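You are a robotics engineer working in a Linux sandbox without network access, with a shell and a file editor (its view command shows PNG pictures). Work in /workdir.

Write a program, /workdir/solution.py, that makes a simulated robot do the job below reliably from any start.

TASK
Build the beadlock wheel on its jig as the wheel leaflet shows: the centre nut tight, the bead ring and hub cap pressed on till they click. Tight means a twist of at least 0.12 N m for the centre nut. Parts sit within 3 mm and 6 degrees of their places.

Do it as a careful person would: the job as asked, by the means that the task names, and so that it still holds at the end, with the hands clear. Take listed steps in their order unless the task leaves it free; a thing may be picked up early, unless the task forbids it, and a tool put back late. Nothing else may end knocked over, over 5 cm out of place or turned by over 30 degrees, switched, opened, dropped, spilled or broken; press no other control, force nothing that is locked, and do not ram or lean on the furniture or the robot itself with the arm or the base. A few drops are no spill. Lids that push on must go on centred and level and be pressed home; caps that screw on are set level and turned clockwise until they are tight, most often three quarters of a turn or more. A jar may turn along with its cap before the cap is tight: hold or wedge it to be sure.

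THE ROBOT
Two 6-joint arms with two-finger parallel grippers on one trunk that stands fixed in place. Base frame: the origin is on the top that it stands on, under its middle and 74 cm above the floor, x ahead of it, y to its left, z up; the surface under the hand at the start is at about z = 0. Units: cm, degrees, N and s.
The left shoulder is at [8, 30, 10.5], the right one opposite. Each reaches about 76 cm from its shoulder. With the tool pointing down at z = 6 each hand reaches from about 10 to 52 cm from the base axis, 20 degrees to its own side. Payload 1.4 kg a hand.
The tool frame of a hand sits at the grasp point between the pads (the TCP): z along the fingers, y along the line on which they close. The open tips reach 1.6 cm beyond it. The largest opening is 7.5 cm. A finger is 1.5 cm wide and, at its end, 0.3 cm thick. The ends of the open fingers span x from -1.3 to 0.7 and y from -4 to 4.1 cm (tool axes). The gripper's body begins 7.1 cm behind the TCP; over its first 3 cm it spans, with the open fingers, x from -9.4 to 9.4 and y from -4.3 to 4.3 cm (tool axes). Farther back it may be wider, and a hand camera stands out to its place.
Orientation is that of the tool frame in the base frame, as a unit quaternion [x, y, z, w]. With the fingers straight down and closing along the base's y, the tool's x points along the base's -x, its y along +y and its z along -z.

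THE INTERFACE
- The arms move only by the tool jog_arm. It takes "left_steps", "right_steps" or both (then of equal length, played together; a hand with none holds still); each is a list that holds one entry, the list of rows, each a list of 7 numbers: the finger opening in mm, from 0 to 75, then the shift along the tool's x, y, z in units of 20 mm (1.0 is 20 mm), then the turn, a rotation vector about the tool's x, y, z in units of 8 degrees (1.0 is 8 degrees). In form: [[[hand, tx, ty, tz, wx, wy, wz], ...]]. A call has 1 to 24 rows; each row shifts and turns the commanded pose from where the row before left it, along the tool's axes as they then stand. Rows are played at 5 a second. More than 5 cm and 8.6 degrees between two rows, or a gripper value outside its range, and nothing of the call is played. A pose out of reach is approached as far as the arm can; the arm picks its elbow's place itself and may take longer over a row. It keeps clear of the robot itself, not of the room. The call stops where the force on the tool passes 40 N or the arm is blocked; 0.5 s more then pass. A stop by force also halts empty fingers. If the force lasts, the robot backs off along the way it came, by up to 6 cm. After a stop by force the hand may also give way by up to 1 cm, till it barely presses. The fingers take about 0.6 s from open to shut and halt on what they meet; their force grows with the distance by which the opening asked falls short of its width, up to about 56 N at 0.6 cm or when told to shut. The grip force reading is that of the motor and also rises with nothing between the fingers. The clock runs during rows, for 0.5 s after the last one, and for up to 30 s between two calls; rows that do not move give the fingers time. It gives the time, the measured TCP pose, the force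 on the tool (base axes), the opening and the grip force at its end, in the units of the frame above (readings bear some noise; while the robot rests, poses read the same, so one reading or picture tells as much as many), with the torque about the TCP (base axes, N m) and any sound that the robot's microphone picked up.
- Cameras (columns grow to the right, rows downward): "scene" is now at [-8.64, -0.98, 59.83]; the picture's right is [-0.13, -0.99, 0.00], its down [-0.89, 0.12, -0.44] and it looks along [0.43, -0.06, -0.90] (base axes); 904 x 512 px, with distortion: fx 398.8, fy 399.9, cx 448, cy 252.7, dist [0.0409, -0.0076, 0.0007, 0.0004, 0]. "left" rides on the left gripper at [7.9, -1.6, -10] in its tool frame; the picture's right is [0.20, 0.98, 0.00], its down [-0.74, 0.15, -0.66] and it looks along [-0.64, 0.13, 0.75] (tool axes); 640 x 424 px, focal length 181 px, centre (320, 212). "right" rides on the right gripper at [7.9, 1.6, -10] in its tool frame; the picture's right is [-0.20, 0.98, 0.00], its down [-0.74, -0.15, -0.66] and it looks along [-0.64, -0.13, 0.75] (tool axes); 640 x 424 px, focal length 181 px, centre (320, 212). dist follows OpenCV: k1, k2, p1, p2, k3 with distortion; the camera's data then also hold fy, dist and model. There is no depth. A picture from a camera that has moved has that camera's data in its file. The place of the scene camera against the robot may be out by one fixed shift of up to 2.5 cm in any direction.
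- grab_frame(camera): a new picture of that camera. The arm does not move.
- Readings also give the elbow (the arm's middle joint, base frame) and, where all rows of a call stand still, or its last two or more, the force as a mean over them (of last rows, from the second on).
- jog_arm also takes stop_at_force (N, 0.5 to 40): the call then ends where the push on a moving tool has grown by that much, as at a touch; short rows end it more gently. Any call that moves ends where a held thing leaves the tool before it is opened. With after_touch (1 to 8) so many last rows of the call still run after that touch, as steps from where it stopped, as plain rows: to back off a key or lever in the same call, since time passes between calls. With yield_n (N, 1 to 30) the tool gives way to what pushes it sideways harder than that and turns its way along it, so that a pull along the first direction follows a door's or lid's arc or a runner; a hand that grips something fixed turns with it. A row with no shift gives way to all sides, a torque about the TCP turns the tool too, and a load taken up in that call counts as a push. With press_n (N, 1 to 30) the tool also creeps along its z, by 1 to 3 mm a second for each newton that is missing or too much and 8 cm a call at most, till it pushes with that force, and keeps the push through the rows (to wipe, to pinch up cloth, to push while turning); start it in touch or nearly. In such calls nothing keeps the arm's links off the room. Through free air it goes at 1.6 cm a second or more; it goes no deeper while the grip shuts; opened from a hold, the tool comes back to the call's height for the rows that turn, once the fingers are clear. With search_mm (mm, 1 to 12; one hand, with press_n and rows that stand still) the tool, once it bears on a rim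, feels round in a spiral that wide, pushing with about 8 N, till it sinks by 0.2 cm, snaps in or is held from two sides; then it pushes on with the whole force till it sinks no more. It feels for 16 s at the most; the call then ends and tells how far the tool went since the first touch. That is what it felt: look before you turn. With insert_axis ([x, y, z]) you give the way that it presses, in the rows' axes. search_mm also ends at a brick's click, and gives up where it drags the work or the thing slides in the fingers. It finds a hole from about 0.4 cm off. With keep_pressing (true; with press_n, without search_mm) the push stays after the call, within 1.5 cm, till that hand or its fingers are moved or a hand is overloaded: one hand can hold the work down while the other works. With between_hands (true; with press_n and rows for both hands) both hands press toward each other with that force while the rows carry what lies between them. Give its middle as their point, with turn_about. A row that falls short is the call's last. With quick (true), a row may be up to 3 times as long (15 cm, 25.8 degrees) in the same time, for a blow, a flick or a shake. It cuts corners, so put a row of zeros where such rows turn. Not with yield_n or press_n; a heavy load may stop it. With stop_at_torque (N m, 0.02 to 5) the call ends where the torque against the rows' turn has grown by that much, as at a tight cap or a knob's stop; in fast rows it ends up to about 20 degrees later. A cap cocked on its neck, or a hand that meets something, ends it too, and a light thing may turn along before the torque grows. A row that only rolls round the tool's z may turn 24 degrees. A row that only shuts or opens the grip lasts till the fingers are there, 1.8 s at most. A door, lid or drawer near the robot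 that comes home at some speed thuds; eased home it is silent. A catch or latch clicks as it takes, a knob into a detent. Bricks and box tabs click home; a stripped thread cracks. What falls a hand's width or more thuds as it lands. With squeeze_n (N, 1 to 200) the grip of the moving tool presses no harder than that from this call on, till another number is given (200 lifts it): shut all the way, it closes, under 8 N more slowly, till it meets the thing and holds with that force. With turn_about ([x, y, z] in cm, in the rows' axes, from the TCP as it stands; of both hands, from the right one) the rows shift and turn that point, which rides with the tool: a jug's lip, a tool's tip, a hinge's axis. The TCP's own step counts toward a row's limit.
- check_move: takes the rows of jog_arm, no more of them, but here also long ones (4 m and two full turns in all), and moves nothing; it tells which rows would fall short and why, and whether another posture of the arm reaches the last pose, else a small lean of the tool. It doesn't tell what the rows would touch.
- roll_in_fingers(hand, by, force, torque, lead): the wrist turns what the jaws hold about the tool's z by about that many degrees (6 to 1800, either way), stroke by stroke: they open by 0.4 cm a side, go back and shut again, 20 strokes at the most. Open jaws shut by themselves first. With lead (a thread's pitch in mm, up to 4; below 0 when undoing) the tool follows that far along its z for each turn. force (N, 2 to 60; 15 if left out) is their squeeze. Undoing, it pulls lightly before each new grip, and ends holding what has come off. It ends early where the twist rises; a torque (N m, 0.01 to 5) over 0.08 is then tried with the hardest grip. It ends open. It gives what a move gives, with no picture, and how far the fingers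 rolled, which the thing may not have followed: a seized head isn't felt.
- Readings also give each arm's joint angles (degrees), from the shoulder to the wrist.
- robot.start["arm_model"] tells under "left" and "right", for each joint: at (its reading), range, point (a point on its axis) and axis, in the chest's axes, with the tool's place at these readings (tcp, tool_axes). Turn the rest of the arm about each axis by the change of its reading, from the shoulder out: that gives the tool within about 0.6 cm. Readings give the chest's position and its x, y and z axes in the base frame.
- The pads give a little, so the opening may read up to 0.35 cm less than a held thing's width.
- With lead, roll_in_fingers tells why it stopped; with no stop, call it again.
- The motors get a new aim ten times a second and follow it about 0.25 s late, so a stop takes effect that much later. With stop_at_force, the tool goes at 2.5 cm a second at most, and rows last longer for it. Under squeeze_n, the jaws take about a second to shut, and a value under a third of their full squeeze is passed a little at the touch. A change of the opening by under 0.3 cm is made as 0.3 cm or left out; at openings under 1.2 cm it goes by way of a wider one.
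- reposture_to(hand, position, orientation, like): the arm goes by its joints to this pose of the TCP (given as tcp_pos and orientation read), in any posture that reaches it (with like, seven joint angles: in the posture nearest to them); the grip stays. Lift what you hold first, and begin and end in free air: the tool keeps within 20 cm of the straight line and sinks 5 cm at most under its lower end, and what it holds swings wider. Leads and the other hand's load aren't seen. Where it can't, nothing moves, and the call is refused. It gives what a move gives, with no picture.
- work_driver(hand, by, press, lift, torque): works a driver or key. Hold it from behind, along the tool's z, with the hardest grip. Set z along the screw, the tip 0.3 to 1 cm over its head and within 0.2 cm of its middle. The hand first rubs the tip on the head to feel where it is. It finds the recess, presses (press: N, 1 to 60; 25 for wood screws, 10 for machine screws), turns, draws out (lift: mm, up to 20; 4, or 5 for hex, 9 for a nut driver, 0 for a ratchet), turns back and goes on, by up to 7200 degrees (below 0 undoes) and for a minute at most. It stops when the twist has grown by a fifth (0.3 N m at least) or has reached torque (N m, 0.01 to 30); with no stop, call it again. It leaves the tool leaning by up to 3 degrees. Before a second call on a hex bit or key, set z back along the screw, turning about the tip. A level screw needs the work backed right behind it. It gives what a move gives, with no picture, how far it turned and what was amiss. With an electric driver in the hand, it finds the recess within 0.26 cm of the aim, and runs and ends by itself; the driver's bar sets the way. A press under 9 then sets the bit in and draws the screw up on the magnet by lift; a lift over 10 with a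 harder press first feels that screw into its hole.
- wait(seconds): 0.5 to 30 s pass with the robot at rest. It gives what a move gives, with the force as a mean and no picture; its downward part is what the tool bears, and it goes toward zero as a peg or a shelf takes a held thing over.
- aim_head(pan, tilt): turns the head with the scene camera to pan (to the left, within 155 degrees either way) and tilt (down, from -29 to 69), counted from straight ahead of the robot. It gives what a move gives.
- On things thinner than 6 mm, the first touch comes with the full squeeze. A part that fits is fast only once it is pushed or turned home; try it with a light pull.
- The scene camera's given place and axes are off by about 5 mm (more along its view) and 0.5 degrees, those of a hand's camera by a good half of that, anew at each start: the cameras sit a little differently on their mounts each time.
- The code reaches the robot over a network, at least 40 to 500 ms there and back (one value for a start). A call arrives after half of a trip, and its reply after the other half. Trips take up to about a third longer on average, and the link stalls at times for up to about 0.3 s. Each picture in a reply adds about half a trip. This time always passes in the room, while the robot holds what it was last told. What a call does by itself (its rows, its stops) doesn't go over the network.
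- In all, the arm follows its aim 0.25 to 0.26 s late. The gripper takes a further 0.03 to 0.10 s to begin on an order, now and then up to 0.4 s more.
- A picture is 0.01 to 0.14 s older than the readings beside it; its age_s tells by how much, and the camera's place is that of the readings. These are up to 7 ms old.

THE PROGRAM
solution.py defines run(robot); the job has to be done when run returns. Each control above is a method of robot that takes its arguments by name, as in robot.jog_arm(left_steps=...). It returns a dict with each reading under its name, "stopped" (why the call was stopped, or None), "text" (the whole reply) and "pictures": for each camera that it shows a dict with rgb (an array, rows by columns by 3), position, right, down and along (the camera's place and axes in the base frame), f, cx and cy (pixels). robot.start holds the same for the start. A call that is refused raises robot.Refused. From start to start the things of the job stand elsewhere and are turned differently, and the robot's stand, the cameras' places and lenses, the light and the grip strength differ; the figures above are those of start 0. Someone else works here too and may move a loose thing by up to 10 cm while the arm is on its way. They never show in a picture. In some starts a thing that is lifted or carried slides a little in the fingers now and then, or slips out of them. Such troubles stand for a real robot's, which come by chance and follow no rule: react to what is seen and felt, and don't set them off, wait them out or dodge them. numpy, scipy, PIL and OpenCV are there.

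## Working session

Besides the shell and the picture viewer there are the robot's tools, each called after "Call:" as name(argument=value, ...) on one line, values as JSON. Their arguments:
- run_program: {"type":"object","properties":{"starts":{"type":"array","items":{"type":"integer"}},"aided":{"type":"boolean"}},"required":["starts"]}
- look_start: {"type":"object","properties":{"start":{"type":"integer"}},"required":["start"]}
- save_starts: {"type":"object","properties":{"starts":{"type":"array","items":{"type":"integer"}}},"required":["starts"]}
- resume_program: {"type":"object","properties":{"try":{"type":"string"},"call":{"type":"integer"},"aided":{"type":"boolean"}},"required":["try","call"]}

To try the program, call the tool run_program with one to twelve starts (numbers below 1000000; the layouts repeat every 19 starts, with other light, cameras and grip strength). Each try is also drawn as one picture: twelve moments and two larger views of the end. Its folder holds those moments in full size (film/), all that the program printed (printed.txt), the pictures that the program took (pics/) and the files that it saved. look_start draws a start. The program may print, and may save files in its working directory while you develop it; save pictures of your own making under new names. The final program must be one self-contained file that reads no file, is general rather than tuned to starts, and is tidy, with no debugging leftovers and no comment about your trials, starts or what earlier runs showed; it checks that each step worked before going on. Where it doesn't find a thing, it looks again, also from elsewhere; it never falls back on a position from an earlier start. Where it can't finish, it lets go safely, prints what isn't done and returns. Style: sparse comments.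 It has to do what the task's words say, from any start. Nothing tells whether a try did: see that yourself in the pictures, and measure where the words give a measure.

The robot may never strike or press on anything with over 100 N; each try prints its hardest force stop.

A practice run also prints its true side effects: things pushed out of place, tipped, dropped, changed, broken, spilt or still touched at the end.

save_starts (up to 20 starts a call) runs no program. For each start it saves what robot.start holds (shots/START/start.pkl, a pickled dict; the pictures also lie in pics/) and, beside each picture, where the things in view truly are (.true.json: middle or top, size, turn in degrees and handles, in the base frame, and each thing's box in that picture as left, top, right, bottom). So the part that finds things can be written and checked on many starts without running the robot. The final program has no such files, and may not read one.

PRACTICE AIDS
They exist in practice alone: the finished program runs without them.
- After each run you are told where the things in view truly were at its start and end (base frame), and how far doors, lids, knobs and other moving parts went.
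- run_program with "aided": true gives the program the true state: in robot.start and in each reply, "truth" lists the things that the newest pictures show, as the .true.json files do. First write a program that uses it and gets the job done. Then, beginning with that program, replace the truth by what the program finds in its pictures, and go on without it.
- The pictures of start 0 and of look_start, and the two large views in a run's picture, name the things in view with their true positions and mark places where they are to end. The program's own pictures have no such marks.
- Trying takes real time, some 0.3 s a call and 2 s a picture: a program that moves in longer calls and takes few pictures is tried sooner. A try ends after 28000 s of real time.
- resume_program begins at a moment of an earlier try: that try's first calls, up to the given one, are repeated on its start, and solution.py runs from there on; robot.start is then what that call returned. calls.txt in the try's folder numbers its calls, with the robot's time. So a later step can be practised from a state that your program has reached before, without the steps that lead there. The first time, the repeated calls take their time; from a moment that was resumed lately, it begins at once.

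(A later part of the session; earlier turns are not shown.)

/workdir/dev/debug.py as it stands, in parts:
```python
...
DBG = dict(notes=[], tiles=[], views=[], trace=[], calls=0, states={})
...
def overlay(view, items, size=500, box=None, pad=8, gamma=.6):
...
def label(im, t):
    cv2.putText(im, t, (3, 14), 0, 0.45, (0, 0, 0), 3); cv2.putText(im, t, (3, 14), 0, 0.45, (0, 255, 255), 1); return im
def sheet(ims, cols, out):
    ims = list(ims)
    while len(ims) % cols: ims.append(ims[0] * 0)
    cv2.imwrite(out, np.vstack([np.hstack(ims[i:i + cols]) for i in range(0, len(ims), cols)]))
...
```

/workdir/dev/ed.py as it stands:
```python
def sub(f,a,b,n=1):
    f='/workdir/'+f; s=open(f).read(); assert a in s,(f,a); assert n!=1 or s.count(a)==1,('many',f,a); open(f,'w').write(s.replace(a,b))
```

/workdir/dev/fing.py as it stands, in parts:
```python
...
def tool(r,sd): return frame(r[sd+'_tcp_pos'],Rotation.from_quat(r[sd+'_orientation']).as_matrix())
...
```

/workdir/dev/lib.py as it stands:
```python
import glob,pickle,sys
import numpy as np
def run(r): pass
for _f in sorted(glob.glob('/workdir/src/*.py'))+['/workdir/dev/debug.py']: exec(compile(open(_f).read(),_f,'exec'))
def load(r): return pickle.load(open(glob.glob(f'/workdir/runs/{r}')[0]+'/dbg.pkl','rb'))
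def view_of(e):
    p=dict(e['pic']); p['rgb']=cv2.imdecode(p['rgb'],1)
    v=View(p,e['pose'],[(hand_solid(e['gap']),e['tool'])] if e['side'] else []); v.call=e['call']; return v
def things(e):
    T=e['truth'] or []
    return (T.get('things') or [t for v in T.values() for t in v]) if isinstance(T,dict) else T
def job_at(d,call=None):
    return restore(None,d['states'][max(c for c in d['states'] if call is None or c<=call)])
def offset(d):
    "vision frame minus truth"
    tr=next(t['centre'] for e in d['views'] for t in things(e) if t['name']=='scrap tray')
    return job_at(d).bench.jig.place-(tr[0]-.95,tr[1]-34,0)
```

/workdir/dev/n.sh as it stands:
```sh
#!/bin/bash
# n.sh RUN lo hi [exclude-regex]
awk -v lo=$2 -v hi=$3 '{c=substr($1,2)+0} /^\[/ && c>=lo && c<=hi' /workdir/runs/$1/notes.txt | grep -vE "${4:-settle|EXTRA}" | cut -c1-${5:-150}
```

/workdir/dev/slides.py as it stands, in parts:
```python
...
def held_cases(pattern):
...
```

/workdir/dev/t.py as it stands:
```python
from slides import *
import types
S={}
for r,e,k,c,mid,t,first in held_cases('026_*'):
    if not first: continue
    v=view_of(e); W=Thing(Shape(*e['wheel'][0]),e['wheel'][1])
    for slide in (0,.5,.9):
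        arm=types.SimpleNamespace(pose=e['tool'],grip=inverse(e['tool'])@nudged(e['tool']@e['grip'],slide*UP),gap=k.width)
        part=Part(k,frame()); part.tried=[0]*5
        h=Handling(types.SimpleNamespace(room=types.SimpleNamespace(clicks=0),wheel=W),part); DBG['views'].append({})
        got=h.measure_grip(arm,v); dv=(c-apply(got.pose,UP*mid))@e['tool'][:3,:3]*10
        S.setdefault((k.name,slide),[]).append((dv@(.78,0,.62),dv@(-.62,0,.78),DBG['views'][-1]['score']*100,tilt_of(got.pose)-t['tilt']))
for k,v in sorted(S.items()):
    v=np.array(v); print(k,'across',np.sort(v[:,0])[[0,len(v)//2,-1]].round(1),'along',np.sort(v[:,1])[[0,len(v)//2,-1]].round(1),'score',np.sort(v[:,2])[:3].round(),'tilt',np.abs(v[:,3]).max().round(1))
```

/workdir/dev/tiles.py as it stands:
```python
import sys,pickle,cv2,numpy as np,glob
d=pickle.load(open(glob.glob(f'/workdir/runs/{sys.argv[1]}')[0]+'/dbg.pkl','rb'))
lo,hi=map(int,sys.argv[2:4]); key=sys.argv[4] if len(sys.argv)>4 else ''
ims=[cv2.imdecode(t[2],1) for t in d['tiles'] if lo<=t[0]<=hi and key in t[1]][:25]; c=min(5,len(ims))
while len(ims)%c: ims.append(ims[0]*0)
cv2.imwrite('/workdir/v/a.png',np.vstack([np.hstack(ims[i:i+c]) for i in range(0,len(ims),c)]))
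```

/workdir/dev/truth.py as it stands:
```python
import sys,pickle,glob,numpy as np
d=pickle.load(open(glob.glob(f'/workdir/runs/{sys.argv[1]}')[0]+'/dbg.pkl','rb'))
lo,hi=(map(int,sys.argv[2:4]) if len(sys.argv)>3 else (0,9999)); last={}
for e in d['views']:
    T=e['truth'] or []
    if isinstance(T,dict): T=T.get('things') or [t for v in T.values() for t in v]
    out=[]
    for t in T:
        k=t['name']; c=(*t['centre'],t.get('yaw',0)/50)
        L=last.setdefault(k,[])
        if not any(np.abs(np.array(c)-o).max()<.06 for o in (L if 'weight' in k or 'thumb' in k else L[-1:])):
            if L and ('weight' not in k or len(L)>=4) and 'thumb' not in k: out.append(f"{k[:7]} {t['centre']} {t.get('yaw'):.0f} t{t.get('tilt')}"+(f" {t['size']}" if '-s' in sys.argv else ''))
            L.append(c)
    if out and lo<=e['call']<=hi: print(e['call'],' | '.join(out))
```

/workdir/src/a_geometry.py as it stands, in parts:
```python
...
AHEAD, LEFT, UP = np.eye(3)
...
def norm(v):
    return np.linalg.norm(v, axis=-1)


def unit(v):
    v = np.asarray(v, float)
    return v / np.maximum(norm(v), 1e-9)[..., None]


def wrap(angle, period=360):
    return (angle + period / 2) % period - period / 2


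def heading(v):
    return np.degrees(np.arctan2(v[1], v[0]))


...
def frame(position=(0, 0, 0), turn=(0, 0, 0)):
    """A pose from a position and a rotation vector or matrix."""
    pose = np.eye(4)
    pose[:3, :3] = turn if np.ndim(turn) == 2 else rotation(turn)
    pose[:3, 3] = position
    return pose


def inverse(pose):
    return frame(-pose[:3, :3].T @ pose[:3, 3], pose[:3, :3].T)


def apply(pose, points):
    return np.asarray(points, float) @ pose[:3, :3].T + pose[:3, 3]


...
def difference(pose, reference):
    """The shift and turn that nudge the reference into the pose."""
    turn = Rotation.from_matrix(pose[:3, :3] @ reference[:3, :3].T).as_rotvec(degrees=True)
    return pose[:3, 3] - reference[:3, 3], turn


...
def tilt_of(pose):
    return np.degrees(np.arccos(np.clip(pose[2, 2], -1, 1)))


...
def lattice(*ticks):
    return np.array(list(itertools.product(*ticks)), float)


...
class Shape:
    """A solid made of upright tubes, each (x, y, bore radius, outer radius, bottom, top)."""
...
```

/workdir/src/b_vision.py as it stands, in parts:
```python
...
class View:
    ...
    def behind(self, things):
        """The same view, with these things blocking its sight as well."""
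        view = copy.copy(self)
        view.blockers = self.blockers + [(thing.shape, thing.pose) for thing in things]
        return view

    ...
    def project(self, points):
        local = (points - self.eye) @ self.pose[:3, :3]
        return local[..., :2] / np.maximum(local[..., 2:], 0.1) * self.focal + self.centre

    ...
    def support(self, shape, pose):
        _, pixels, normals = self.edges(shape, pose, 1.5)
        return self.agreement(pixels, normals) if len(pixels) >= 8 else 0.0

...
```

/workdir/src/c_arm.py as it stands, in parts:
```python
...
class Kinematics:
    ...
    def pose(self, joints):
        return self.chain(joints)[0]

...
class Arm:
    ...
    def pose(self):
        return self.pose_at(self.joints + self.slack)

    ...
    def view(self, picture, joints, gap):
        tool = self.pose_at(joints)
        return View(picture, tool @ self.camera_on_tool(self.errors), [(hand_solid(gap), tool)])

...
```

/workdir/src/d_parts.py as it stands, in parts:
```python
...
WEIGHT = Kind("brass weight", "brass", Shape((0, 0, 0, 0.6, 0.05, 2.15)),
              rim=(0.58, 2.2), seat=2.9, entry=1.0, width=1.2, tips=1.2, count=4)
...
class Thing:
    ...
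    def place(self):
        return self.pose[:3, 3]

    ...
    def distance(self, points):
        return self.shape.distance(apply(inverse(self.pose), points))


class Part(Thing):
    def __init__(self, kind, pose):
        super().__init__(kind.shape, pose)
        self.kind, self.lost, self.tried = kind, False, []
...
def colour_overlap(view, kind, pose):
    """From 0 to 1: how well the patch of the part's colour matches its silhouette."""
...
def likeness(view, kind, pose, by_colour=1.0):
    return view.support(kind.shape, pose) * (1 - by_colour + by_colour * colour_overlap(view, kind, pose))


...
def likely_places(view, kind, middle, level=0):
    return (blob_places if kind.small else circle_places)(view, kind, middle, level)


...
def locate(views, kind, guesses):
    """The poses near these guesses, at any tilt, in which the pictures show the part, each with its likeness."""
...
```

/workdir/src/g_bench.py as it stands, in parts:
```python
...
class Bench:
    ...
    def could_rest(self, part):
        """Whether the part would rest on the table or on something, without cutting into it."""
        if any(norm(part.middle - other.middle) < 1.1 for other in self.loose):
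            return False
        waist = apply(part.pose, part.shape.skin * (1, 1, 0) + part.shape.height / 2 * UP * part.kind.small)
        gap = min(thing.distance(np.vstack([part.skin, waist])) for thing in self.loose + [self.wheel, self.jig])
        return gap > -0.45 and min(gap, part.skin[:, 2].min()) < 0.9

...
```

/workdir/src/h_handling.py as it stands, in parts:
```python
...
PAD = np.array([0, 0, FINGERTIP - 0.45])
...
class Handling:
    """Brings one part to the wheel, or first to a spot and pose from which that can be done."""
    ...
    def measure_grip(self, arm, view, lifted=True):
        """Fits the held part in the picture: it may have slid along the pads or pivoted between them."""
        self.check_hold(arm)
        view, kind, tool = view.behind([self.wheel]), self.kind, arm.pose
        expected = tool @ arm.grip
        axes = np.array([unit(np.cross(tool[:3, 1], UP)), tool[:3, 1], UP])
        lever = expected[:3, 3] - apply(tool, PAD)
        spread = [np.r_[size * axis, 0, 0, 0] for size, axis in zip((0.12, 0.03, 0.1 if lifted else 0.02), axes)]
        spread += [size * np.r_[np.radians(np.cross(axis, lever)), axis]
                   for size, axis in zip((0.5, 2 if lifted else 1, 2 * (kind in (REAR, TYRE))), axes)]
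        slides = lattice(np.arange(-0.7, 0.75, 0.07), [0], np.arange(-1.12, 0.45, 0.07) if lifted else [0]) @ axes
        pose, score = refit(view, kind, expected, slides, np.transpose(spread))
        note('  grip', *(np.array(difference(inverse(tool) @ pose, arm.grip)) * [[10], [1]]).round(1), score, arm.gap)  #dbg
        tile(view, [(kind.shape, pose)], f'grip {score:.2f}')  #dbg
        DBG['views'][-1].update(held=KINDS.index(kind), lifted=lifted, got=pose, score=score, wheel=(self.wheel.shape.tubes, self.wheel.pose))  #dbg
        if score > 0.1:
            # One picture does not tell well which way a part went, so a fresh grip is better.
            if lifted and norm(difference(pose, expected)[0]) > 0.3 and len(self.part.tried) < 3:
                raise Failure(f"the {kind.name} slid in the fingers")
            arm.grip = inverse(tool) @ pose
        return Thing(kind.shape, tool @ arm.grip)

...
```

```bash
cd /workdir; cat dev/mock.py dev/crops.py; for r in 029_start5 029_start9 029_start10 029_start11 029_start13 029_start18; do echo $r; grep -E "TROUBLE" runs/$r/notes.txt | cut -c1-100; done
```

```text
from lib import *
import lib, json
NM={'tyre':'crawler tyre'}
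class Mock:
    class Refused(Exception): pass
    def __init__(s,i):
        s.start=pickle.load(open(f'/workdir/shots/{i}/start.pkl','rb')); s.r=dict(s.start); s.n=0; s.width=0
        s.k={d:Kinematics(s.start['arm_model'][d],frame(s.start['chest position'])) for d in ('left','right')}; s.p={d:s.k[d].tool for d in s.k}
    def check_move(s,**k): s.checks+=1; return dict(text='')
    checks=0
    def jog_arm(s,left_steps=None,right_steps=None,**o):
        d='left' if left_steps else 'right'; DBG['calls']+=1
        for r in (left_steps or right_steps)[0]:
            assert norm(np.array(r[1:4]))*2<5 and norm(np.array(r[4:]))*8<8.6
            s.p[d]=s.p[d]@frame(np.array(r[1:4])*2,np.array(r[4:])*8); s.n+=1
        q=s.k[d].solve(s.p[d]); s.r.update({d+'_tcp_pos':s.p[d][:3,3],d+'_orientation':Rotation.from_matrix(s.p[d][:3,:3]).as_quat(),d+'_joint angles':np.insert(q,2,0),d+'_finger_gap':max(r[0]/10,s.width)})
        return dict(s.r)
def make(i):
    m=Mock(i); job=Job(m); b=job.bench; T={}
    for c in ('scene','left','right'):
        for t in json.load(open(f'/workdir/shots/{i}/pics/000_{c}.true.json'))['things']: T[t['name'],tuple(t['centre'])]=t
    tr=next(t['centre'] for t in T.values() if t['name']=='gearbox leaflet'); J=frame([tr[0]-33.85,tr[1]-49.5,0])
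    for a in job.room.arms: job.room.park(a)
    b.jig.pose=b.wheel.pose=J; b.workers=[a for a in job.room.arms if viewpoints(job.room,a,J[:3,3]+UP,10)]; job.room.things+=[b.jig,b.wheel]
    lib.tally=lambda v,k,m,*a:[(frame([*t['centre'][:2],0],(t['yaw'])*UP),1) for t in T.values() if t['name']==NM.get(k.name,k.name)]
    b.survey([],KINDS); return m,job
if __name__=='__main__':
  for i in map(int,sys.argv[1:] or range(19)):
    m,job=make(i); b,room=job.bench,job.room; out=[]; t=time.time()
    for k in KINDS:
        for part in [p for p in b.loose if p.kind is k]:
          for _ in range(3):
            try:
                h=Handling(b,part); arm,g,direct=h.plan(); c=float(DBG['notes'][-1].split(' pitch')[0].split()[-1]); room.make_way(arm); arm.opening=7.5; m.width=0
                cl=room.elbow_room(apply(g,hand_skin(h.opening)),[part])
                room.travel(arm,nudged(g,h.look_rise*UP)); room.slide(arm,g); m.width=k.width; arm.set_fingers(0); lw=room.leeway(arm,g); arm.load=part; arm.grip=inverse(arm.pose)@part.pose
                out.append(f"{k.name[:2]}:{arm.side[0]}{np.degrees(np.arcsin(-g[2,0])):.0f}"+(f"c{c:.0f}" if c>5 else '')+(f"!{cl:.1f}" if cl<1 else '')+(f"L{lw:.1f}" if lw<4.5 else ''))
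                if not direct: h.put_down(arm); out.append(f'->{part.place[:2].round()}'); continue
                seat=h.best_seat(arm,arm.grip)[1]; goal=b.wheel.pose@seat@inverse(arm.grip); room.travel(arm,nudged(goal,(k.entry+.6)*UP)); arm.move(goal); arm.load=None; room.things.remove(part); b.wheel.add(k,seat); room.rise(arm)
            except Failure as e: out.append(f'{k.name}: {e}'); arm.load=None
            break
    print(i,''.join(a.side[0] for a in b.workers),*out,m.n,m.checks,round(time.time()-t))
from lib import *
d=load(sys.argv[1]); calls=list(map(int,sys.argv[3:])); h=float(sys.argv[2]); ims=[]
for e in d['views']:
    if e['call'] in calls or not calls:
        v=view_of(e); c=v.project(apply(e['tool'],[(0,0,1.5)]))[0] if e['side'] else v.size/2
        ims.append(label(overlay(v,[],400,(*c,h)),str(e['call'])))
sheet(ims,min(len(ims),4),'/workdir/v/a.png')
029_start5
[254] TROUBLE the bead ring would not go into its place
029_start9
029_start10
[89] TROUBLE the brass weight slid in the fingers
[122] TROUBLE the brass weight slid in the fingers
[213] TROUBLE the brass weight slid in the fingers
[243] TROUBLE the brass weight slid in the fingers
[288] TROUBLE the brass weight does not seem to be in its place
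[348] TROUBLE the brass weight was not found
[407] TROUBLE the brass weight was not found
029_start11
[166] TROUBLE the inner ring slid in the fingers
[395] TROUBLE the hub cap slid in the fingers
029_start13
[134] TROUBLE the brass weight slid in the fingers
[152] TROUBLE the brass weight slid in the fingers
[234] TROUBLE the brass weight is not where it was
029_start18
[111] TROUBLE the brass weight slid in the fingers
[154] TROUBLE the brass weight slid in the fingers
[174] TROUBLE the brass weight slid in the fingers
[303] TROUBLE the centre nut is not between the fingers
```

View /workdir/start0/pics/000_scene.png

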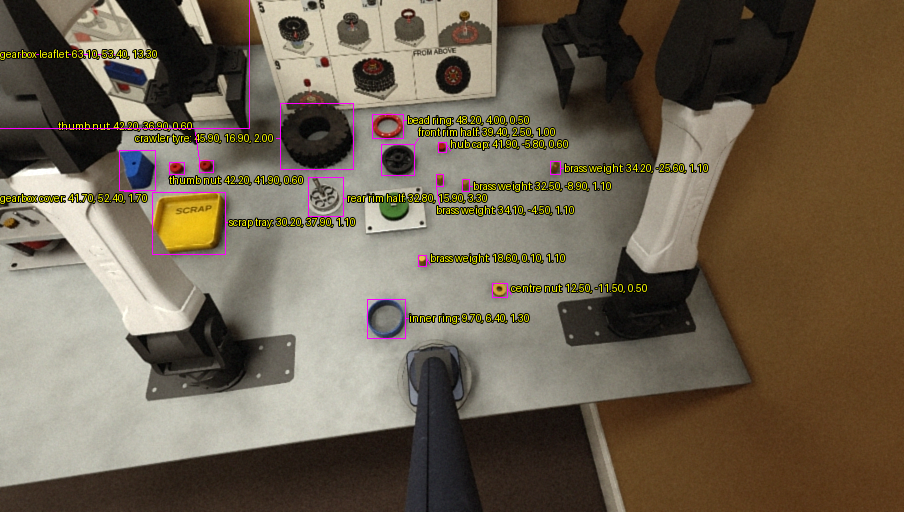

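```bash
cd /workdir; cp -r src /tmp/src_ctx5; cat > dev/held.py <<'E'
"re-run measure_grip offline on recorded held views"
from slides import *
from types import SimpleNamespace as NS
S={}
for r,e,k,c,mid,t in held_cases(sys.argv[1]):
    if len(sys.argv)>2 and sys.argv[2] not in k.name: continue
    T=e['tool']; ex=T@e['grip']; L=lambda p:apply(inverse(T),p)*10
    h=Handling.__new__(Handling); h.kind=k; h.part=Part(k,ex); h.wheel=Thing(Shape(*e['wheel'][0]),e['wheel'][1])
    arm=NS(pose=T,grip=e['grip'].copy(),gap=e['gap']); DBG['views'].append({}); DBG['calls']=e['call']
    try: h.measure_grip(arm,view_of(e),e['lifted']); al=''
    except Failure as f: al=str(f)
    g=DBG['views'][-1]
    if 'got' not in g: continue
    seen=L(apply(g['got'],UP*mid))-L(apply(ex,UP*mid)); true=L(c)-L(apply(ex,UP*mid))
    S.setdefault((k.name,e['lifted']),[]).append([*true,*seen,g['score']*100])
    if al or g['score']<.1: print(r,e['call'],k.name[:6],'true',true.round(1),'seen',seen.round(1),round(g['score'],2),al[-20:])
for k,v in sorted(S.items()): print(k[0][:6],k[1]*1,len(v),np.median(v,0).round(1),np.abs(np.array(v)[:,3:6]).max(0).round(1),np.min(v,0)[-1].round())
pickle.dump(DBG['tiles'],open('/tmp/tiles.pkl','wb'))
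E
cd dev; time python3 held.py '029_*' weight; python3 tiles.py 029_start10 80 300 grip
```

```text
029_start10 89 brass  true [ 1.9  0.2 -0.8] seen [-2.7 -0.   4.9] 0.19  slid in the fingers
029_start10 122 brass  true [ 1.4 -0.1 -0.1] seen [-2.4 -0.2  3.8] 0.41  slid in the fingers
029_start10 156 brass  true [1.6 0.3 0.1] seen [ 0.4 -0.1  0.2] 0.09 
029_start10 213 brass  true [0.3 0.2 0.1] seen [-2.7 -0.4  3.3] 0.32  slid in the fingers
029_start10 243 brass  true [1.4 0.2 0.3] seen [-4.  -0.4  5.3] 0.35  slid in the fingers
029_start10 277 brass  true [ 0.5  0.4 -0.9] seen [-3.2 -0.4  3.9] 0.36  slid in the fingers
029_start13 80 brass  true [ 0.6 -1.2 -0.8] seen [0.1 0.  0.1] 0.07 
029_start13 134 brass  true [-0.  -0.3 -0.3] seen [-2.7  0.3  4.6] 0.32  slid in the fingers
029_start13 152 brass  true [ 0.7  0.5 -0.3] seen [-1.4  0.5  3.9] 0.35  slid in the fingers
029_start13 203 brass  true [ 1.5  0.8 -0.7] seen [ 1.7 -0.  -1.8] 0.09 
029_start18 94 brass  true [0.3 0.6 0.2] seen [ 0.3 -0.1 -0. ] 0.01 
029_start18 111 brass  true [-0.3  0.8  0.8] seen [-3.  -0.2  3. ] 0.38  slid in the fingers
029_start18 154 brass  true [-0.3 -0.1  0.4] seen [-2.7 -0.1  3.3] 0.16  slid in the fingers
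029_start18 174 brass  true [ 0.2 -0.1  0.2] seen [-2.8  0.   3.8] 0.19  slid in the fingers
029_start5 124 brass  true [ 1.5  0.7 -0.2] seen [ 1.9 -0.1  4.4] 0.03 
029_start9 119 brass  true [ 1.7 -1.2 -1.9] seen [-0.4  0.  -0.2] 0.08 
029_start9 141 brass  true [1.  1.1 0.7] seen [0. 0. 0.] 0.0 
brass  0 32 [-0.1 -0.4 -0.  -0.5 -0.   0.  29.1] [2.6 0.4 0.3] 13.0
brass  1 57 [ 1.   0.2 -0.3 -0.1 -0.   0.2 30.2] [4.  0.5 5.3] 0.0
real	0m10.107s
user	0m10.069s
sys	0m0.133s
```

View /workdir/v/a.png

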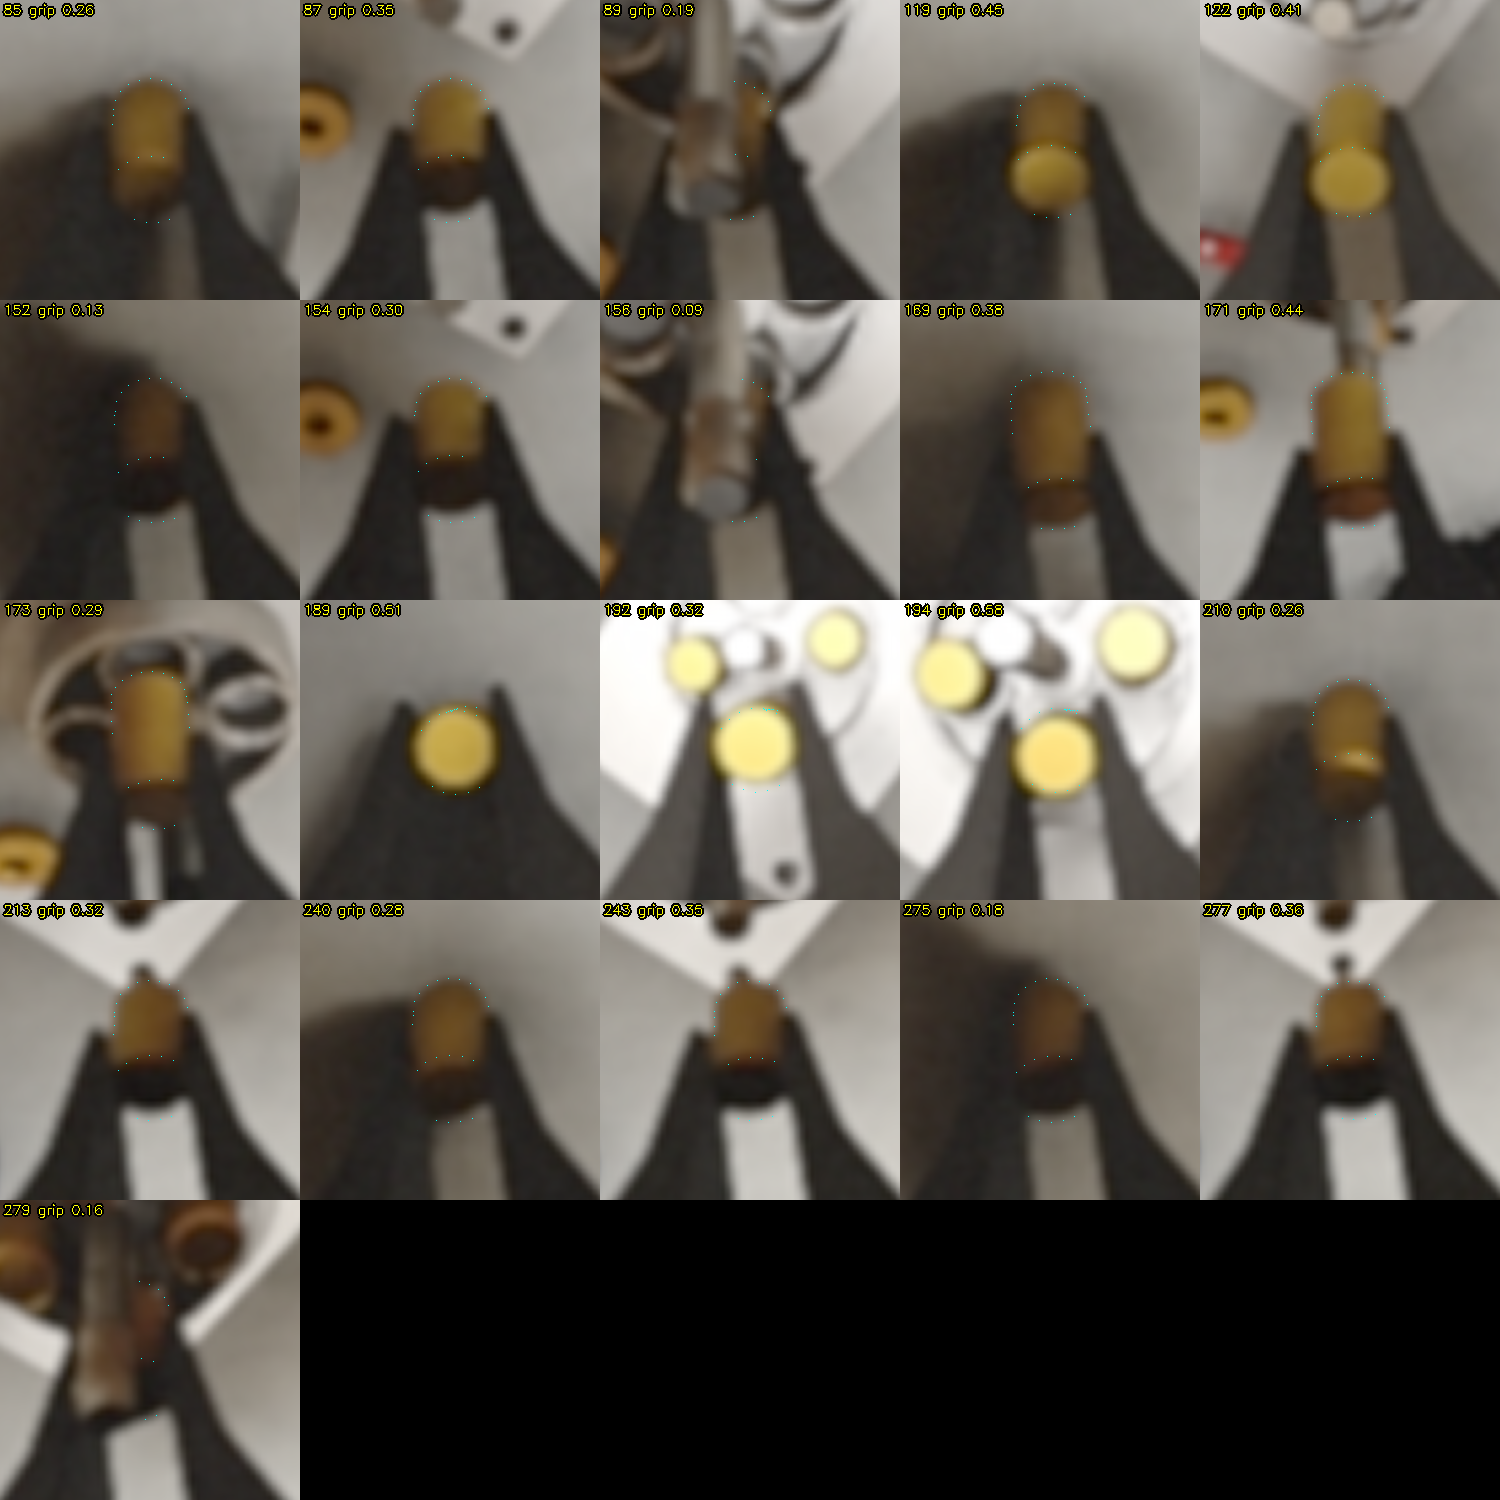

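```bash
cd /workdir/dev; cat > /tmp/e.py <<'E'
from ed import sub
sub('src/h_handling.py','''        expected = tool @ arm.grip
        axes = np.array([unit(np.cross(tool[:3, 1], UP)), tool[:3, 1], UP])
        lever = expected[:3, 3] - apply(tool, PAD)
''','''        held = Thing(kind.shape, expected := tool @ arm.grip)
        if lifted and self.wheel.hides(view.eye, held.skin).mean() > 0.3:
            return held
        axes = np.array([unit(np.cross(tool[:3, 1], UP)), tool[:3, 1], UP])
        lever, sight = held.place - apply(tool, PAD), unit(held.middle - view.eye)
''')
sub('src/h_handling.py','''        slides = lattice(np.arange(-0.7, 0.75, 0.07), [0], np.arange(-1.12, 0.45, 0.07) if lifted else [0]) @ axes
''','''        slides = lattice(np.arange(-0.7, 0.75, 0.07), [0], np.arange(-1.68, 0.45, 0.07) if lifted else [0]) @ axes
        if lifted and kind.small:
            slides = np.outer(np.arange(-1, 1.01, 0.05), unit(np.cross(sight, axes[1])))
''')
sub('src/h_handling.py','''            if lifted and norm(difference(pose, expected)[0]) > 0.3 and len(self.part.tried) < 3:
''','''            shift = pose[:3, 3] - held.place
            if lifted and norm(shift - 0.6 * sight * (shift @ sight)) > 0.24 and len(self.part.tried) < 4:
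''')
sub('src/d_parts.py','''        return self.shape.distance(apply(inverse(self.pose), points))
''','''        return self.shape.distance(apply(inverse(self.pose), points))

    def hides(self, eye, points):
        back = inverse(self.pose)
        return self.shape.hides(apply(back, eye), apply(back, points))
''')
E
PYTHONPATH=. python3 /tmp/e.py; time python3 held.py '02[6-9]_*'
```

```text
Traceback (most recent call last):
  File "/workdir/dev/held.py", line 10, in <module>
    try: h.measure_grip(arm,view_of(e),e['lifted']); al=''
                                       ~^^^^^^^^^^
KeyError: 'lifted'

real	0m0.537s
user	0m0.616s
sys	0m0.085s
```

```bash
cd /workdir/dev; time python3 held.py '02[7-9]_*'
```

```text
Traceback (most recent call last):
  File "/workdir/dev/slides.py", line 5, in held_cases
    r=r.split('/')[-2]; d=load(r); off=offset(d)
                                       ~~~~~~^^^
  File "/workdir/dev/lib.py", line 16, in offset
    tr=next(t['centre'] for e in d['views'] for t in things(e) if t['name']=='scrap tray')
StopIteration

The above exception was the direct cause of the following exception:

Traceback (most recent call last):
  File "/workdir/dev/held.py", line 5, in <module>
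    for r,e,k,c,mid,t in held_cases(sys.argv[1]):
                         ~~~~~~~~~~^^^^^^^^^^^^^
RuntimeError: generator raised StopIteration

real	0m0.337s
user	0m0.507s
sys	0m0.024s
```

```bash
cd /workdir/dev; time python3 held.py '029_*'
```

```text
029_start11 166 inner  true [ 2.8 -0.7 15.3] seen [ 3.1 -0.1 14.8] 0.27  slid in the fingers
bead r 0 5 [-1.  -1.7 -0.5 -0.3  0.1 -0.3 30.1] [0.7 0.5 0.4] 28.0
bead r 1 8 [ 0.1 -0.2  0.   0.7  0.  -0.9 36.3] [1.1 0.2 1.7] 33.0
brass  0 32 [-0.1 -0.4 -0.  -0.5 -0.   0.  29.1] [2.6 0.4 0.3] 13.0
brass  1 43 [ 0.9 -0.  -0.3 -0.1 -0.   0.1 32. ] [1.6 0.5 1.1] 13.0
centre 0 3 [-1.9 -0.2  0.  -0.8 -0.2 -0.1 37.9] [1.8 0.2 0.1] 29.0
centre 1 3 [ 0.6 -0.3  0.3  1.2  0.1 -0.2 33.3] [1.2 0.2 1.6] 22.0
front  0 4 [ 3.1 -0.3 -0.   0.3  0.1 -0.5 23.3] [0.6 0.3 0.5] 21.0
front  1 4 [ 0.   0.1  0.3  0.5 -0.1 -0.5 24. ] [0.7 0.3 1.4] 21.0
hub ca 0 4 [ 0.7  1.1 -1.  -1.2  0.1  0.  33.2] [2.7 0.1 0.2] 16.0
hub ca 1 4 [ 1.4  0.2 -0.5  0.  -0.   0.1 16.4] [0.2 0.1 0.5] 13.0
inner  0 5 [ 3.2 -1.1  0.  -0.5  0.2  0.1 31.4] [0.8 0.3 0.4] 26.0
inner  1 5 [ 0.4 -0.6  0.4  0.3  0.1 -0.5 32.9] [ 3.1  0.3 14.8] 27.0
rear r 0 6 [-0.8 -0.4  0.  -0.2 -0.   0.1 29.4] [0.6 0.5 0.6] 20.0
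rear r 1 7 [-0.2  0.  -0.  -0.1 -0.1  0.2 32.9] [0.7 0.2 1. ] 18.0
tyre 0 4 [ 0.5  1.   0.   0.1  0.2 -0.2 37.2] [0.1 0.6 0.3] 35.0
tyre 1 4 [-0.6 -0.6  0.4  0.  -0.1  0.1 34.5] [0.9 0.4 0.2] 33.0
real	0m24.660s
user	0m24.544s
sys	0m0.123s
```

```bash
cd /workdir/dev; ./n.sh 029_start10 280 410 | head -40; python3 truth.py 029_start10 275 410 -s; cat > /tmp/s.py <<'E'
from lib import *
d=load('029_start10'); off=offset(d); print(off); ims=[]
for e in d['views']:
    if 289<e['call']<350:
        v=view_of(e); c=v.project(np.array([[19.4,6.9,.6]])+off)[0]
        ims.append(label(overlay(v,[],250,(*c,40)),str(e['call'])))
sheet(ims[:12],6,'/workdir/v/a.png')
E
PYTHONPATH=. python3 /tmp/s.py
```

```text
[283]   work 0 1.46 -> [ 0.3 -0.1  4.4] [ 2.  -0.2  1.4] 1.08
[284]   work 0 0.44 -> [0.4 0.1 4. ] [0.4 0.8 6.5] 1.08
[288] seated brass weight [ 0.2  0.1 -0. ] [-0.1  0.1  0. ] 0.03 0.00
[288] TROUBLE the brass weight does not seem to be in its place
[288] ===== again
[298]   located brass weight [28.   -2.22  5.06] 10.56 0.10 False True
[308]   located brass weight [29.73 -2.42  4.94] 77.40 0.11 False True
[316]   located brass weight [30.44 -1.97  4.85] 11.95 0.09 False True
[327]   located brass weight [37.42  0.92  0.85] 76.43 0.10 False False
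[337]   located brass weight [28.11 -1.9   5.1 ] 10.04 0.13 False True
[348]   located brass weight [37.12  0.35  0.97] 69.82 0.14 False False
[348] TROUBLE the brass weight was not found
[348] ===== again
[357]   located brass weight [37.08  0.2   1.  ] 74.42 0.12 False True
[367]   located brass weight [37.18  0.14  1.39] 77.33 0.09 False True
[375]   located brass weight [30.47 -2.13  4.96] 8.45 0.12 False True
[386]   located brass weight [37.44  2.1   1.76] 85.37 0.08 False True
[396]   located brass weight [28.13 -1.97  5.03] 9.48 0.13 False True
[407]   located brass weight [37.09  0.27  0.95] 74.75 0.11 False False
[407] TROUBLE the brass weight was not found
[407] ===== end
275 brass w [12.9, -5.0, 1.1] -99 t0 [1.2, 1.2, 2.2]
277 brass w [28.2, -0.2, 10.5] -35 t0 [1.2, 1.2, 2.2]
279 brass w [28.3, -0.5, 6.1] -35 t1 [1.2, 1.2, 2.2]
288 brass w [19.4, 6.9, 0.6] 128 t90 [1.2, 1.2, 2.2]Traceback (most recent call last):
  File "/tmp/s.py", line 1, in <module>
    from lib import *
  File "/workdir/dev/lib.py", line 4, in <module>
    for _f in sorted(glob.glob('/workdir/src/*.py'))+['/workdir/dev/debug.py']: exec(compile(open(_f).read(),_f,'exec'))
                                                                                ~~~~^^^^^^^^^^^^^^^^^^^^^^^^^^^^^^^^^^^^
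  File "/workdir/src/a_geometry.py", line 9, in <module>
    import cv2
ModuleNotFoundError: No module named 'cv2'
```

```bash
cd /workdir/dev; cp /tmp/s.py t.py; python3 t.py
```

```text
[ 0.05  0.08 -0.  ]
```

View /workdir/v/a.png

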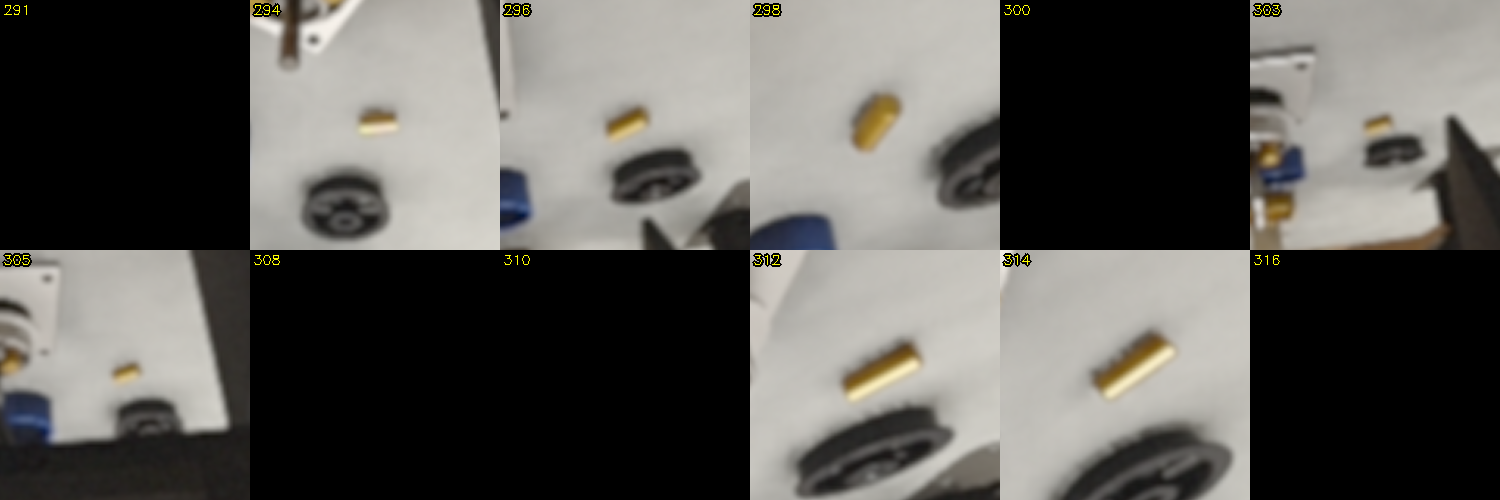

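```bash
cd /workdir/dev; cat > t.py <<'E'
from lib import *
d=load('029_start10'); b=job_at(d,288).bench; kind=WEIGHT
b.room.things=[t for t in b.room.things if not getattr(t,'lost',0)]
print([(p.kind.name,p.place[:2].round(1)) for p in b.loose])
views=[view_of(e).behind(b.loose+[b.wheel]) for e in d['views'] if 289<e['call']<299]
guesses=[frame(place) for view in views for level in np.arange(0, 9.5, 0.8) for place in likely_places(view, kind, b.jig.place, level)]
guesses=[g for g in guesses if b.could_rest(Part(kind,g))]
for g in sorted(guesses,key=lambda pose: -sum(colour_overlap(view, kind, pose) for view in views))[:14]: print(g[:3,3],np.array([colour_overlap(view, kind, g) for view in views]))
for p,s in sorted(locate(views,kind,[frame((19.4,6.9,0))]),key=lambda e:-e[1])[:4]: print(Part(kind,p).middle,tilt_of(p),s,[round(likeness(v,kind,p),2) for v in views],[round(v.support(kind.shape,p),2) for v in views])
E
python3 t.py
```

```text
[('inner ring', array([27.4, 13.1])), ('bead ring', array([ 32.4, -13.5])), ('hub cap', array([ 41.6, -14.1])), ('centre nut', array([37.8,  0.6])), ('front rim half', array([16.6, 14.5])), ('tyre', array([41.6, 17.2]))]
[27.94 -2.07  4.  ] [0.76 0.23 0.16 0.35]
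[37.71  0.03  0.8 ] [0.26 0.63 0.33 0.21]
[30.02 -1.97  4.  ] [0.5  0.13 0.46 0.32]
[28.41 -2.34  4.  ] [0.33 0.6  0.27 0.2 ]
[30.06 -2.32  4.  ] [0.32 0.21 0.52 0.32]
[28.7  -2.77  4.8 ] [0.11 0.56 0.2  0.32]
[30.4  -0.73  3.2 ] [0.22 0.36 0.47 0.09]
[29.94  0.09  4.  ] [0.7  0.14 0.18 0.08]
[36.73  0.7   0.8 ] [0.54 0.17 0.13 0.26]
[30.37 -0.24  4.  ] [0.34 0.45 0.27 0.03]
[27.51 -1.94  4.8 ] [0.74 0.11 0.05 0.17]
[28.22 -3.05  4.  ] [0.09 0.21 0.44 0.31]
[30.55 -2.14  4.  ] [0.18 0.54 0.22 0.04]
[28.38 -2.2   3.2 ] [0.4  0.08 0.2  0.26]
[19.38  6.79  0.6 ] 89.99999999999999 0.2372727811279499 [np.float64(0.0), np.float64(0.08), np.float64(0.27), np.float64(0.36)] [0.0, np.float32(0.25), np.float32(0.41), np.float32(0.45)]
[19.38  6.78  0.6 ] 89.99999999999999 0.23158957884381123 [np.float64(0.0), np.float64(0.08), np.float64(0.27), np.float64(0.35)] [0.0, np.float32(0.27), np.float32(0.42), np.float32(0.44)]
[19.37  6.78  0.64] 83.30077376108845 0.21208157488371082 [np.float64(0.0), np.float64(0.07), np.float64(0.28), np.float64(0.4)] [0.0, np.float32(0.22), np.float32(0.43), np.float32(0.48)]
[19.37  6.76  0.66] 82.14229602493116 0.21099452757000633 [np.float64(0.0), np.float64(0.08), np.float64(0.28), np.float64(0.39)] [0.0, np.float32(0.23), np.float32(0.43), np.float32(0.46)]
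```

```bash
cd /workdir/dev; ./n.sh 029_start18 290 310 EXTRA | head -40; python3 truth.py 029_start18 280 410; sed -n '296,308p' ../runs/029_start18/calls.txt | cut -c1-200; ls ../runs/029_start18 ../runs/029_start18/film; ./n.sh 029_start13 222 240 EXTRA | head -20;  python3 truth.py 029_start13 215 410
```

```text
[290]   press 18 [ 0.  -0.   0.9] [-0.8  1.3 17.2]
[291]   press 22 [-0.3  0.2 -0.2] [ 0.   1.6 21.5]
[293] ===== fit the centre nut
[294]   check every row is in reach
[295]   check every row is in reach
[295] plan centre nut left True 7.00 pitch 16.00 [80. 39. 81. 79. 88. 13.]
[297]   track centre nut [ 0.14 -0.01  0.  ] [0. 0. 0.] 0.43 0.43 17
[298]   check every row is in reach
[299]   check every row is in reach
[300]   check right hand would fall short: row 1, 2 (row 1: the arm would meet the other arm; short by 25.7 cm and 117.0 degrees; no clear posture rea
[300] plan centre nut left True 7.49 pitch 16.00 [79. 39. 81. 79. 88. 13.]
[302]   settle [-0.06  0.16  0.8 ] [-0.23 -0.05  0.28]
[303] gripped 1.25 0.00 [-0.31  0.11  0.86]
[303] TROUBLE the centre nut is not between the fingers
[306] ===== again
[306] ===== end
[309] Traceback (most recent call last):
281 bead ri [29.2, 3.9, 7.1] 45 t0
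297 bead ri [29.2, 3.9, 7.0] 45 t0
309 centre  [5.6, 2.3, 0.5] -84 t0
296 678.7 s jog_arm
297 679.2 s grab_frame
298 680.1 s check_move
299 680.6 s check_move
300 681.3 s check_move
301 683.1 s jog_arm
302 685.3 s jog_arm
303 686.9 s jog_arm
304 688.5 s jog_arm
305 690.7 s jog_arm
306 692.2 s jog_arm
307 698.2 s jog_arm
308 700.0 s jog_arm
../runs/029_start18:
calls.txt
dbg.pkl
film
film.png
notes.txt
pics
printed.txt
solution.py

../runs/029_start18/film:
00_0s.png
01_20s.png
02_67s.png
03_98s.png
04_132s.png
05_168s.png
06_236s.png
07_294s.png
08_370s.png
09_459s.png
10_635s.png
11_701s.png
[222]   check left hand would fall short: row 2 (row 2: the arm would meet the robot's body; short by 2.8 cm and 0.0 degrees; no clear posture reaches
[223]   check left hand would fall short: row 2 (row 2: the arm would meet the robot's body; short by 1.7 cm and 0.0 degrees; no clear posture reaches
[224]   check left hand would fall short: row 2 (row 2: the arm would meet the robot's body; short by 1.4 cm and 0.0 degrees; no clear posture reaches
[225]   check left hand would fall short: row 2 (row 2: the arm would meet the robot's body; short by 3.2 cm and 0.0 degrees; no clear posture reaches
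[226]   check left hand would fall short: row 2 (row 2: the arm would meet the robot's body; short by 2.7 cm and 0.0 degrees; no clear posture reaches
[227]   check right hand would fall short: row 2 (row 2: the arm would meet the robot's body; short by 3.8 cm and 0.0 degrees; no clear posture reache
[228]   check right hand would fall short: row 2 (row 2: the arm would meet the robot's body; short by 4.8 cm and 0.0 degrees; no clear posture reache
[229]   check right hand would fall short: row 2 (row 2: the arm would meet the robot's body; short by 2.9 cm and 0.0 degrees; no clear posture reache
[230]   check right hand would fall short: row 2 (row 2: the arm would meet the robot's body; short by 4.2 cm and 0.0 degrees; no clear posture reache
[231]   check left hand would fall short: row 1 (row 1: the arm would meet the other arm; short by 3.8 cm and 5.0 degrees; another posture of the arm 
[231] plan brass weight left True 3.02 pitch 8.00 [ 69. -11. 138.  57.  82.  42.]
[234]   track brass weight [-0.52  0.29  0.  ] [0. 0. 0.] -0.00 -0.00 17
[234] TROUBLE the brass weight is not where it was
[234] ===== again
[234] ===== end
[236] Traceback (most recent call last):
234 brass w [9.2, 5.7, 1.1] 27 t0
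```

```bash
cd /workdir/dev; cat > t.py <<'E'
from lib import *
d=load('029_start18'); ims=[]
for t in d['trace']:
    if 300<t[0]<307: print(t[0],t[1],t[2],t[6],t[8][:3,3],t[9])
for e in d['views']:
    if e['call'] in (297,):
        v=view_of(e); ims.append(label(overlay(v,[],500,(320,212,250)),str(e['call']))); print([t['centre'] for t in things(e) if 'centre' in t['name']], offset(d))
print([(p.kind.name,p.place) for p in job_at(d,306).bench.loose])
d=load('029_start13')
for e in d['views']:
    if e['call'] in (234,):
        v=view_of(e); ims.append(label(overlay(v,[(WEIGHT.shape,frame((9.2,5.7,0)))],500,(320,212,320)),str(e['call'])))
ims.append(cv2.resize(cv2.imread('../runs/029_start18/film/11_701s.png'),(750,500)))
cv2.imwrite('/workdir/v/a.png',np.hstack(ims))
E
python3 t.py; grep -h gripped ../runs/029_*/notes.txt | awk '{print $3, $4}' | sort -n | tr '\n' ';'
```

```text
301 left 4 [-0.4  0.  -0.4] [ 9.78 -1.95  4.26] 5.15
302 left 6 [1.3 0.2 0.2] [ 9.82 -2.07  2.02] 3.24
303 left 3 [ 0.2 -1.3  0.1] [ 9.79 -2.08  2.03] 1.25
304 left 3 [0.4 0.  0.9] [ 9.81 -2.05  2.04] 1.99
305 left 6 [-0.3  0.4 -0.2] [ 9.77 -2.06  4.57] 1.99
306 left 3 [ 0.7 -1.3  0.5] [ 9.78 -2.08  4.64] 7.49
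[[9.0, -1.8, 0.5]] [ 0.7  -0.44 -0.  ]
[('centre nut', array([ 9.71, -1.79,  0.  ])), ('hub cap', array([ 37.03, -20.77,   0.  ]))]
1.05 25.40;1.06 26.40;1.06 26.70;1.06 28.10;1.08 15.20;1.08 15.70;1.08 22.00;1.08 22.40;1.08 22.60;1.08 23.30;1.08 24.20;1.08 24.20;1.08 24.40;1.08 24.50;1.08 24.80;1.08 24.90;1.08 25.30;1.08 25.50;1.08 26.10;1.08 27.20;1.08 29.10;1.09 17.00;1.09 17.40;1.09 21.40;1.09 22.80;1.09 24.20;1.09 24.70;1.09 25.00;1.09 25.10;1.09 25.50;1.09 25.50;1.12 25.60;1.25 0.00;1.38 21.00;1.40 22.70;1.40 22.70;1.40 23.20;1.80 19.70;1.84 22.10;1.87 20.70;1.88 23.40;1.99 22.90;2.07 25.60;2.08 22.90;3.36 26.10;3.39 25.70;3.44 22.70;3.47 20.90;4.72 20.80;4.72 23.40;4.72 23.50;4.72 24.40;4.73 22.80;4.74 20.80;5.26 19.70;5.28 20.20;5.29 21.40;5.29 22.70;5.32 22.80;5.66 21.00;5.66 22.90;5.68 22.40;5.68 23.00;5.70 25.50;
```

View /workdir/v/a.png

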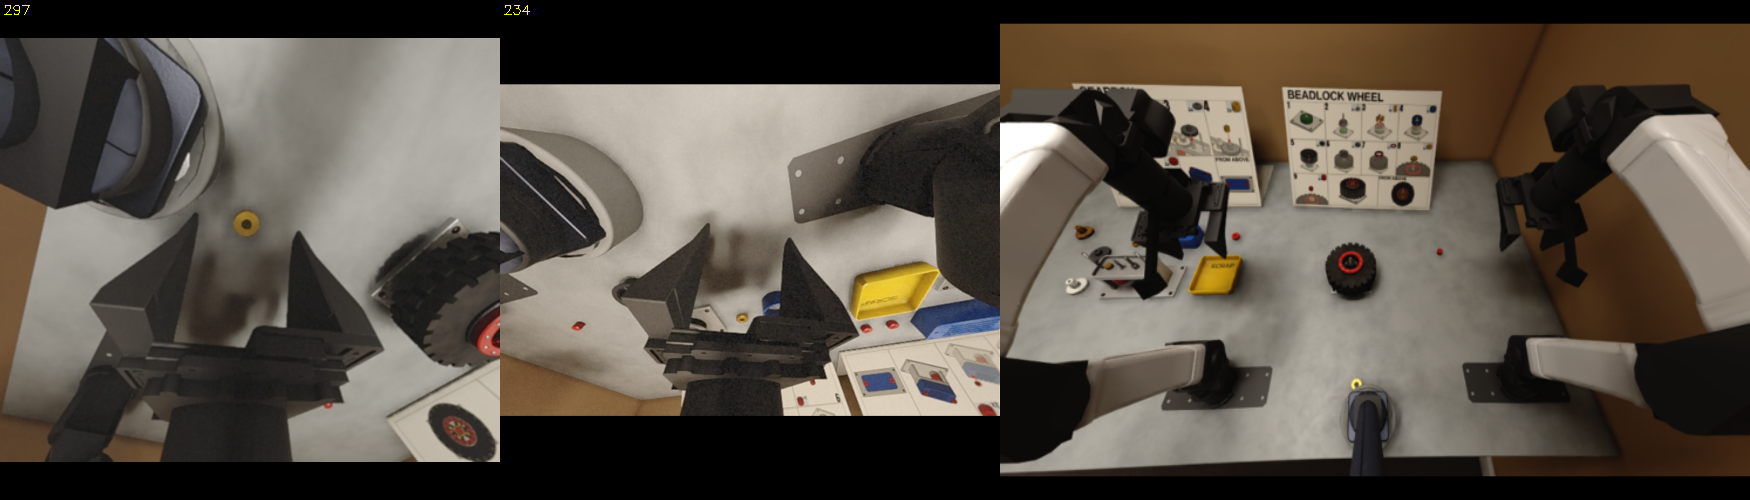

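```bash
cd /workdir/dev; cat > t.py <<'E'
from lib import *
d=load('029_start18')
for e in d['views'][-3:]: print(e['call'],[(t['centre'],t['yaw']) for t in things(e) if 'centre' in t['name']])
d=load('029_start13')
for e in d['views'][20:21]+d['views'][-2:]: print(e['call'],[(t['centre'],t['yaw']) for t in things(e) if 'weight' in t['name'] and t['centre'][0]<12])
# how nuts moved on gripping, in every run
for r in sorted(glob.glob('/workdir/runs/02[4-9]_*/dbg.pkl')):
    r=r.split('/')[-2]; d=load(r); last=None
    for e in d['views']:
        for t in things(e):
            if t['name']=='centre nut':
                c=np.array(t['centre'])
                if last is not None and c[2]<1 and (norm(c-last[0])>.05 or abs(t['yaw']-last[1])>1) and e['side']: print(r,e['call'],(e['tool'][:3,:3].T@(c-last[0])*10).round(1),t['yaw']-last[1],e['gap'],'pitch',round(180-tilt_of(e['tool'])),'relyaw',round(wrap(last[1]-heading(e['tool'][:,1]),45)),round(wrap(t['yaw']-heading(e['tool'][:,1]),45)))
                last=c,t['yaw']
E
python3 t.py
```

```text
283 [([9.0, -1.8, 0.5], -74.0)]
297 [([9.0, -1.8, 0.5], -74.0)]
309 [([5.6, 2.3, 0.5], -84.0)]
45 [([7.5, 14.8, 1.1], 23.0), ([10.1, -16.8, 1.1], -116.0)]
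234 [([9.2, 5.7, 1.1], 27.0)]
236 [([9.2, 5.7, 1.1], 27.0)]
029_start9 260 [ 0.9  0.5 -0.1] 0.0 2.07 pitch 8 relyaw -15 -15
```

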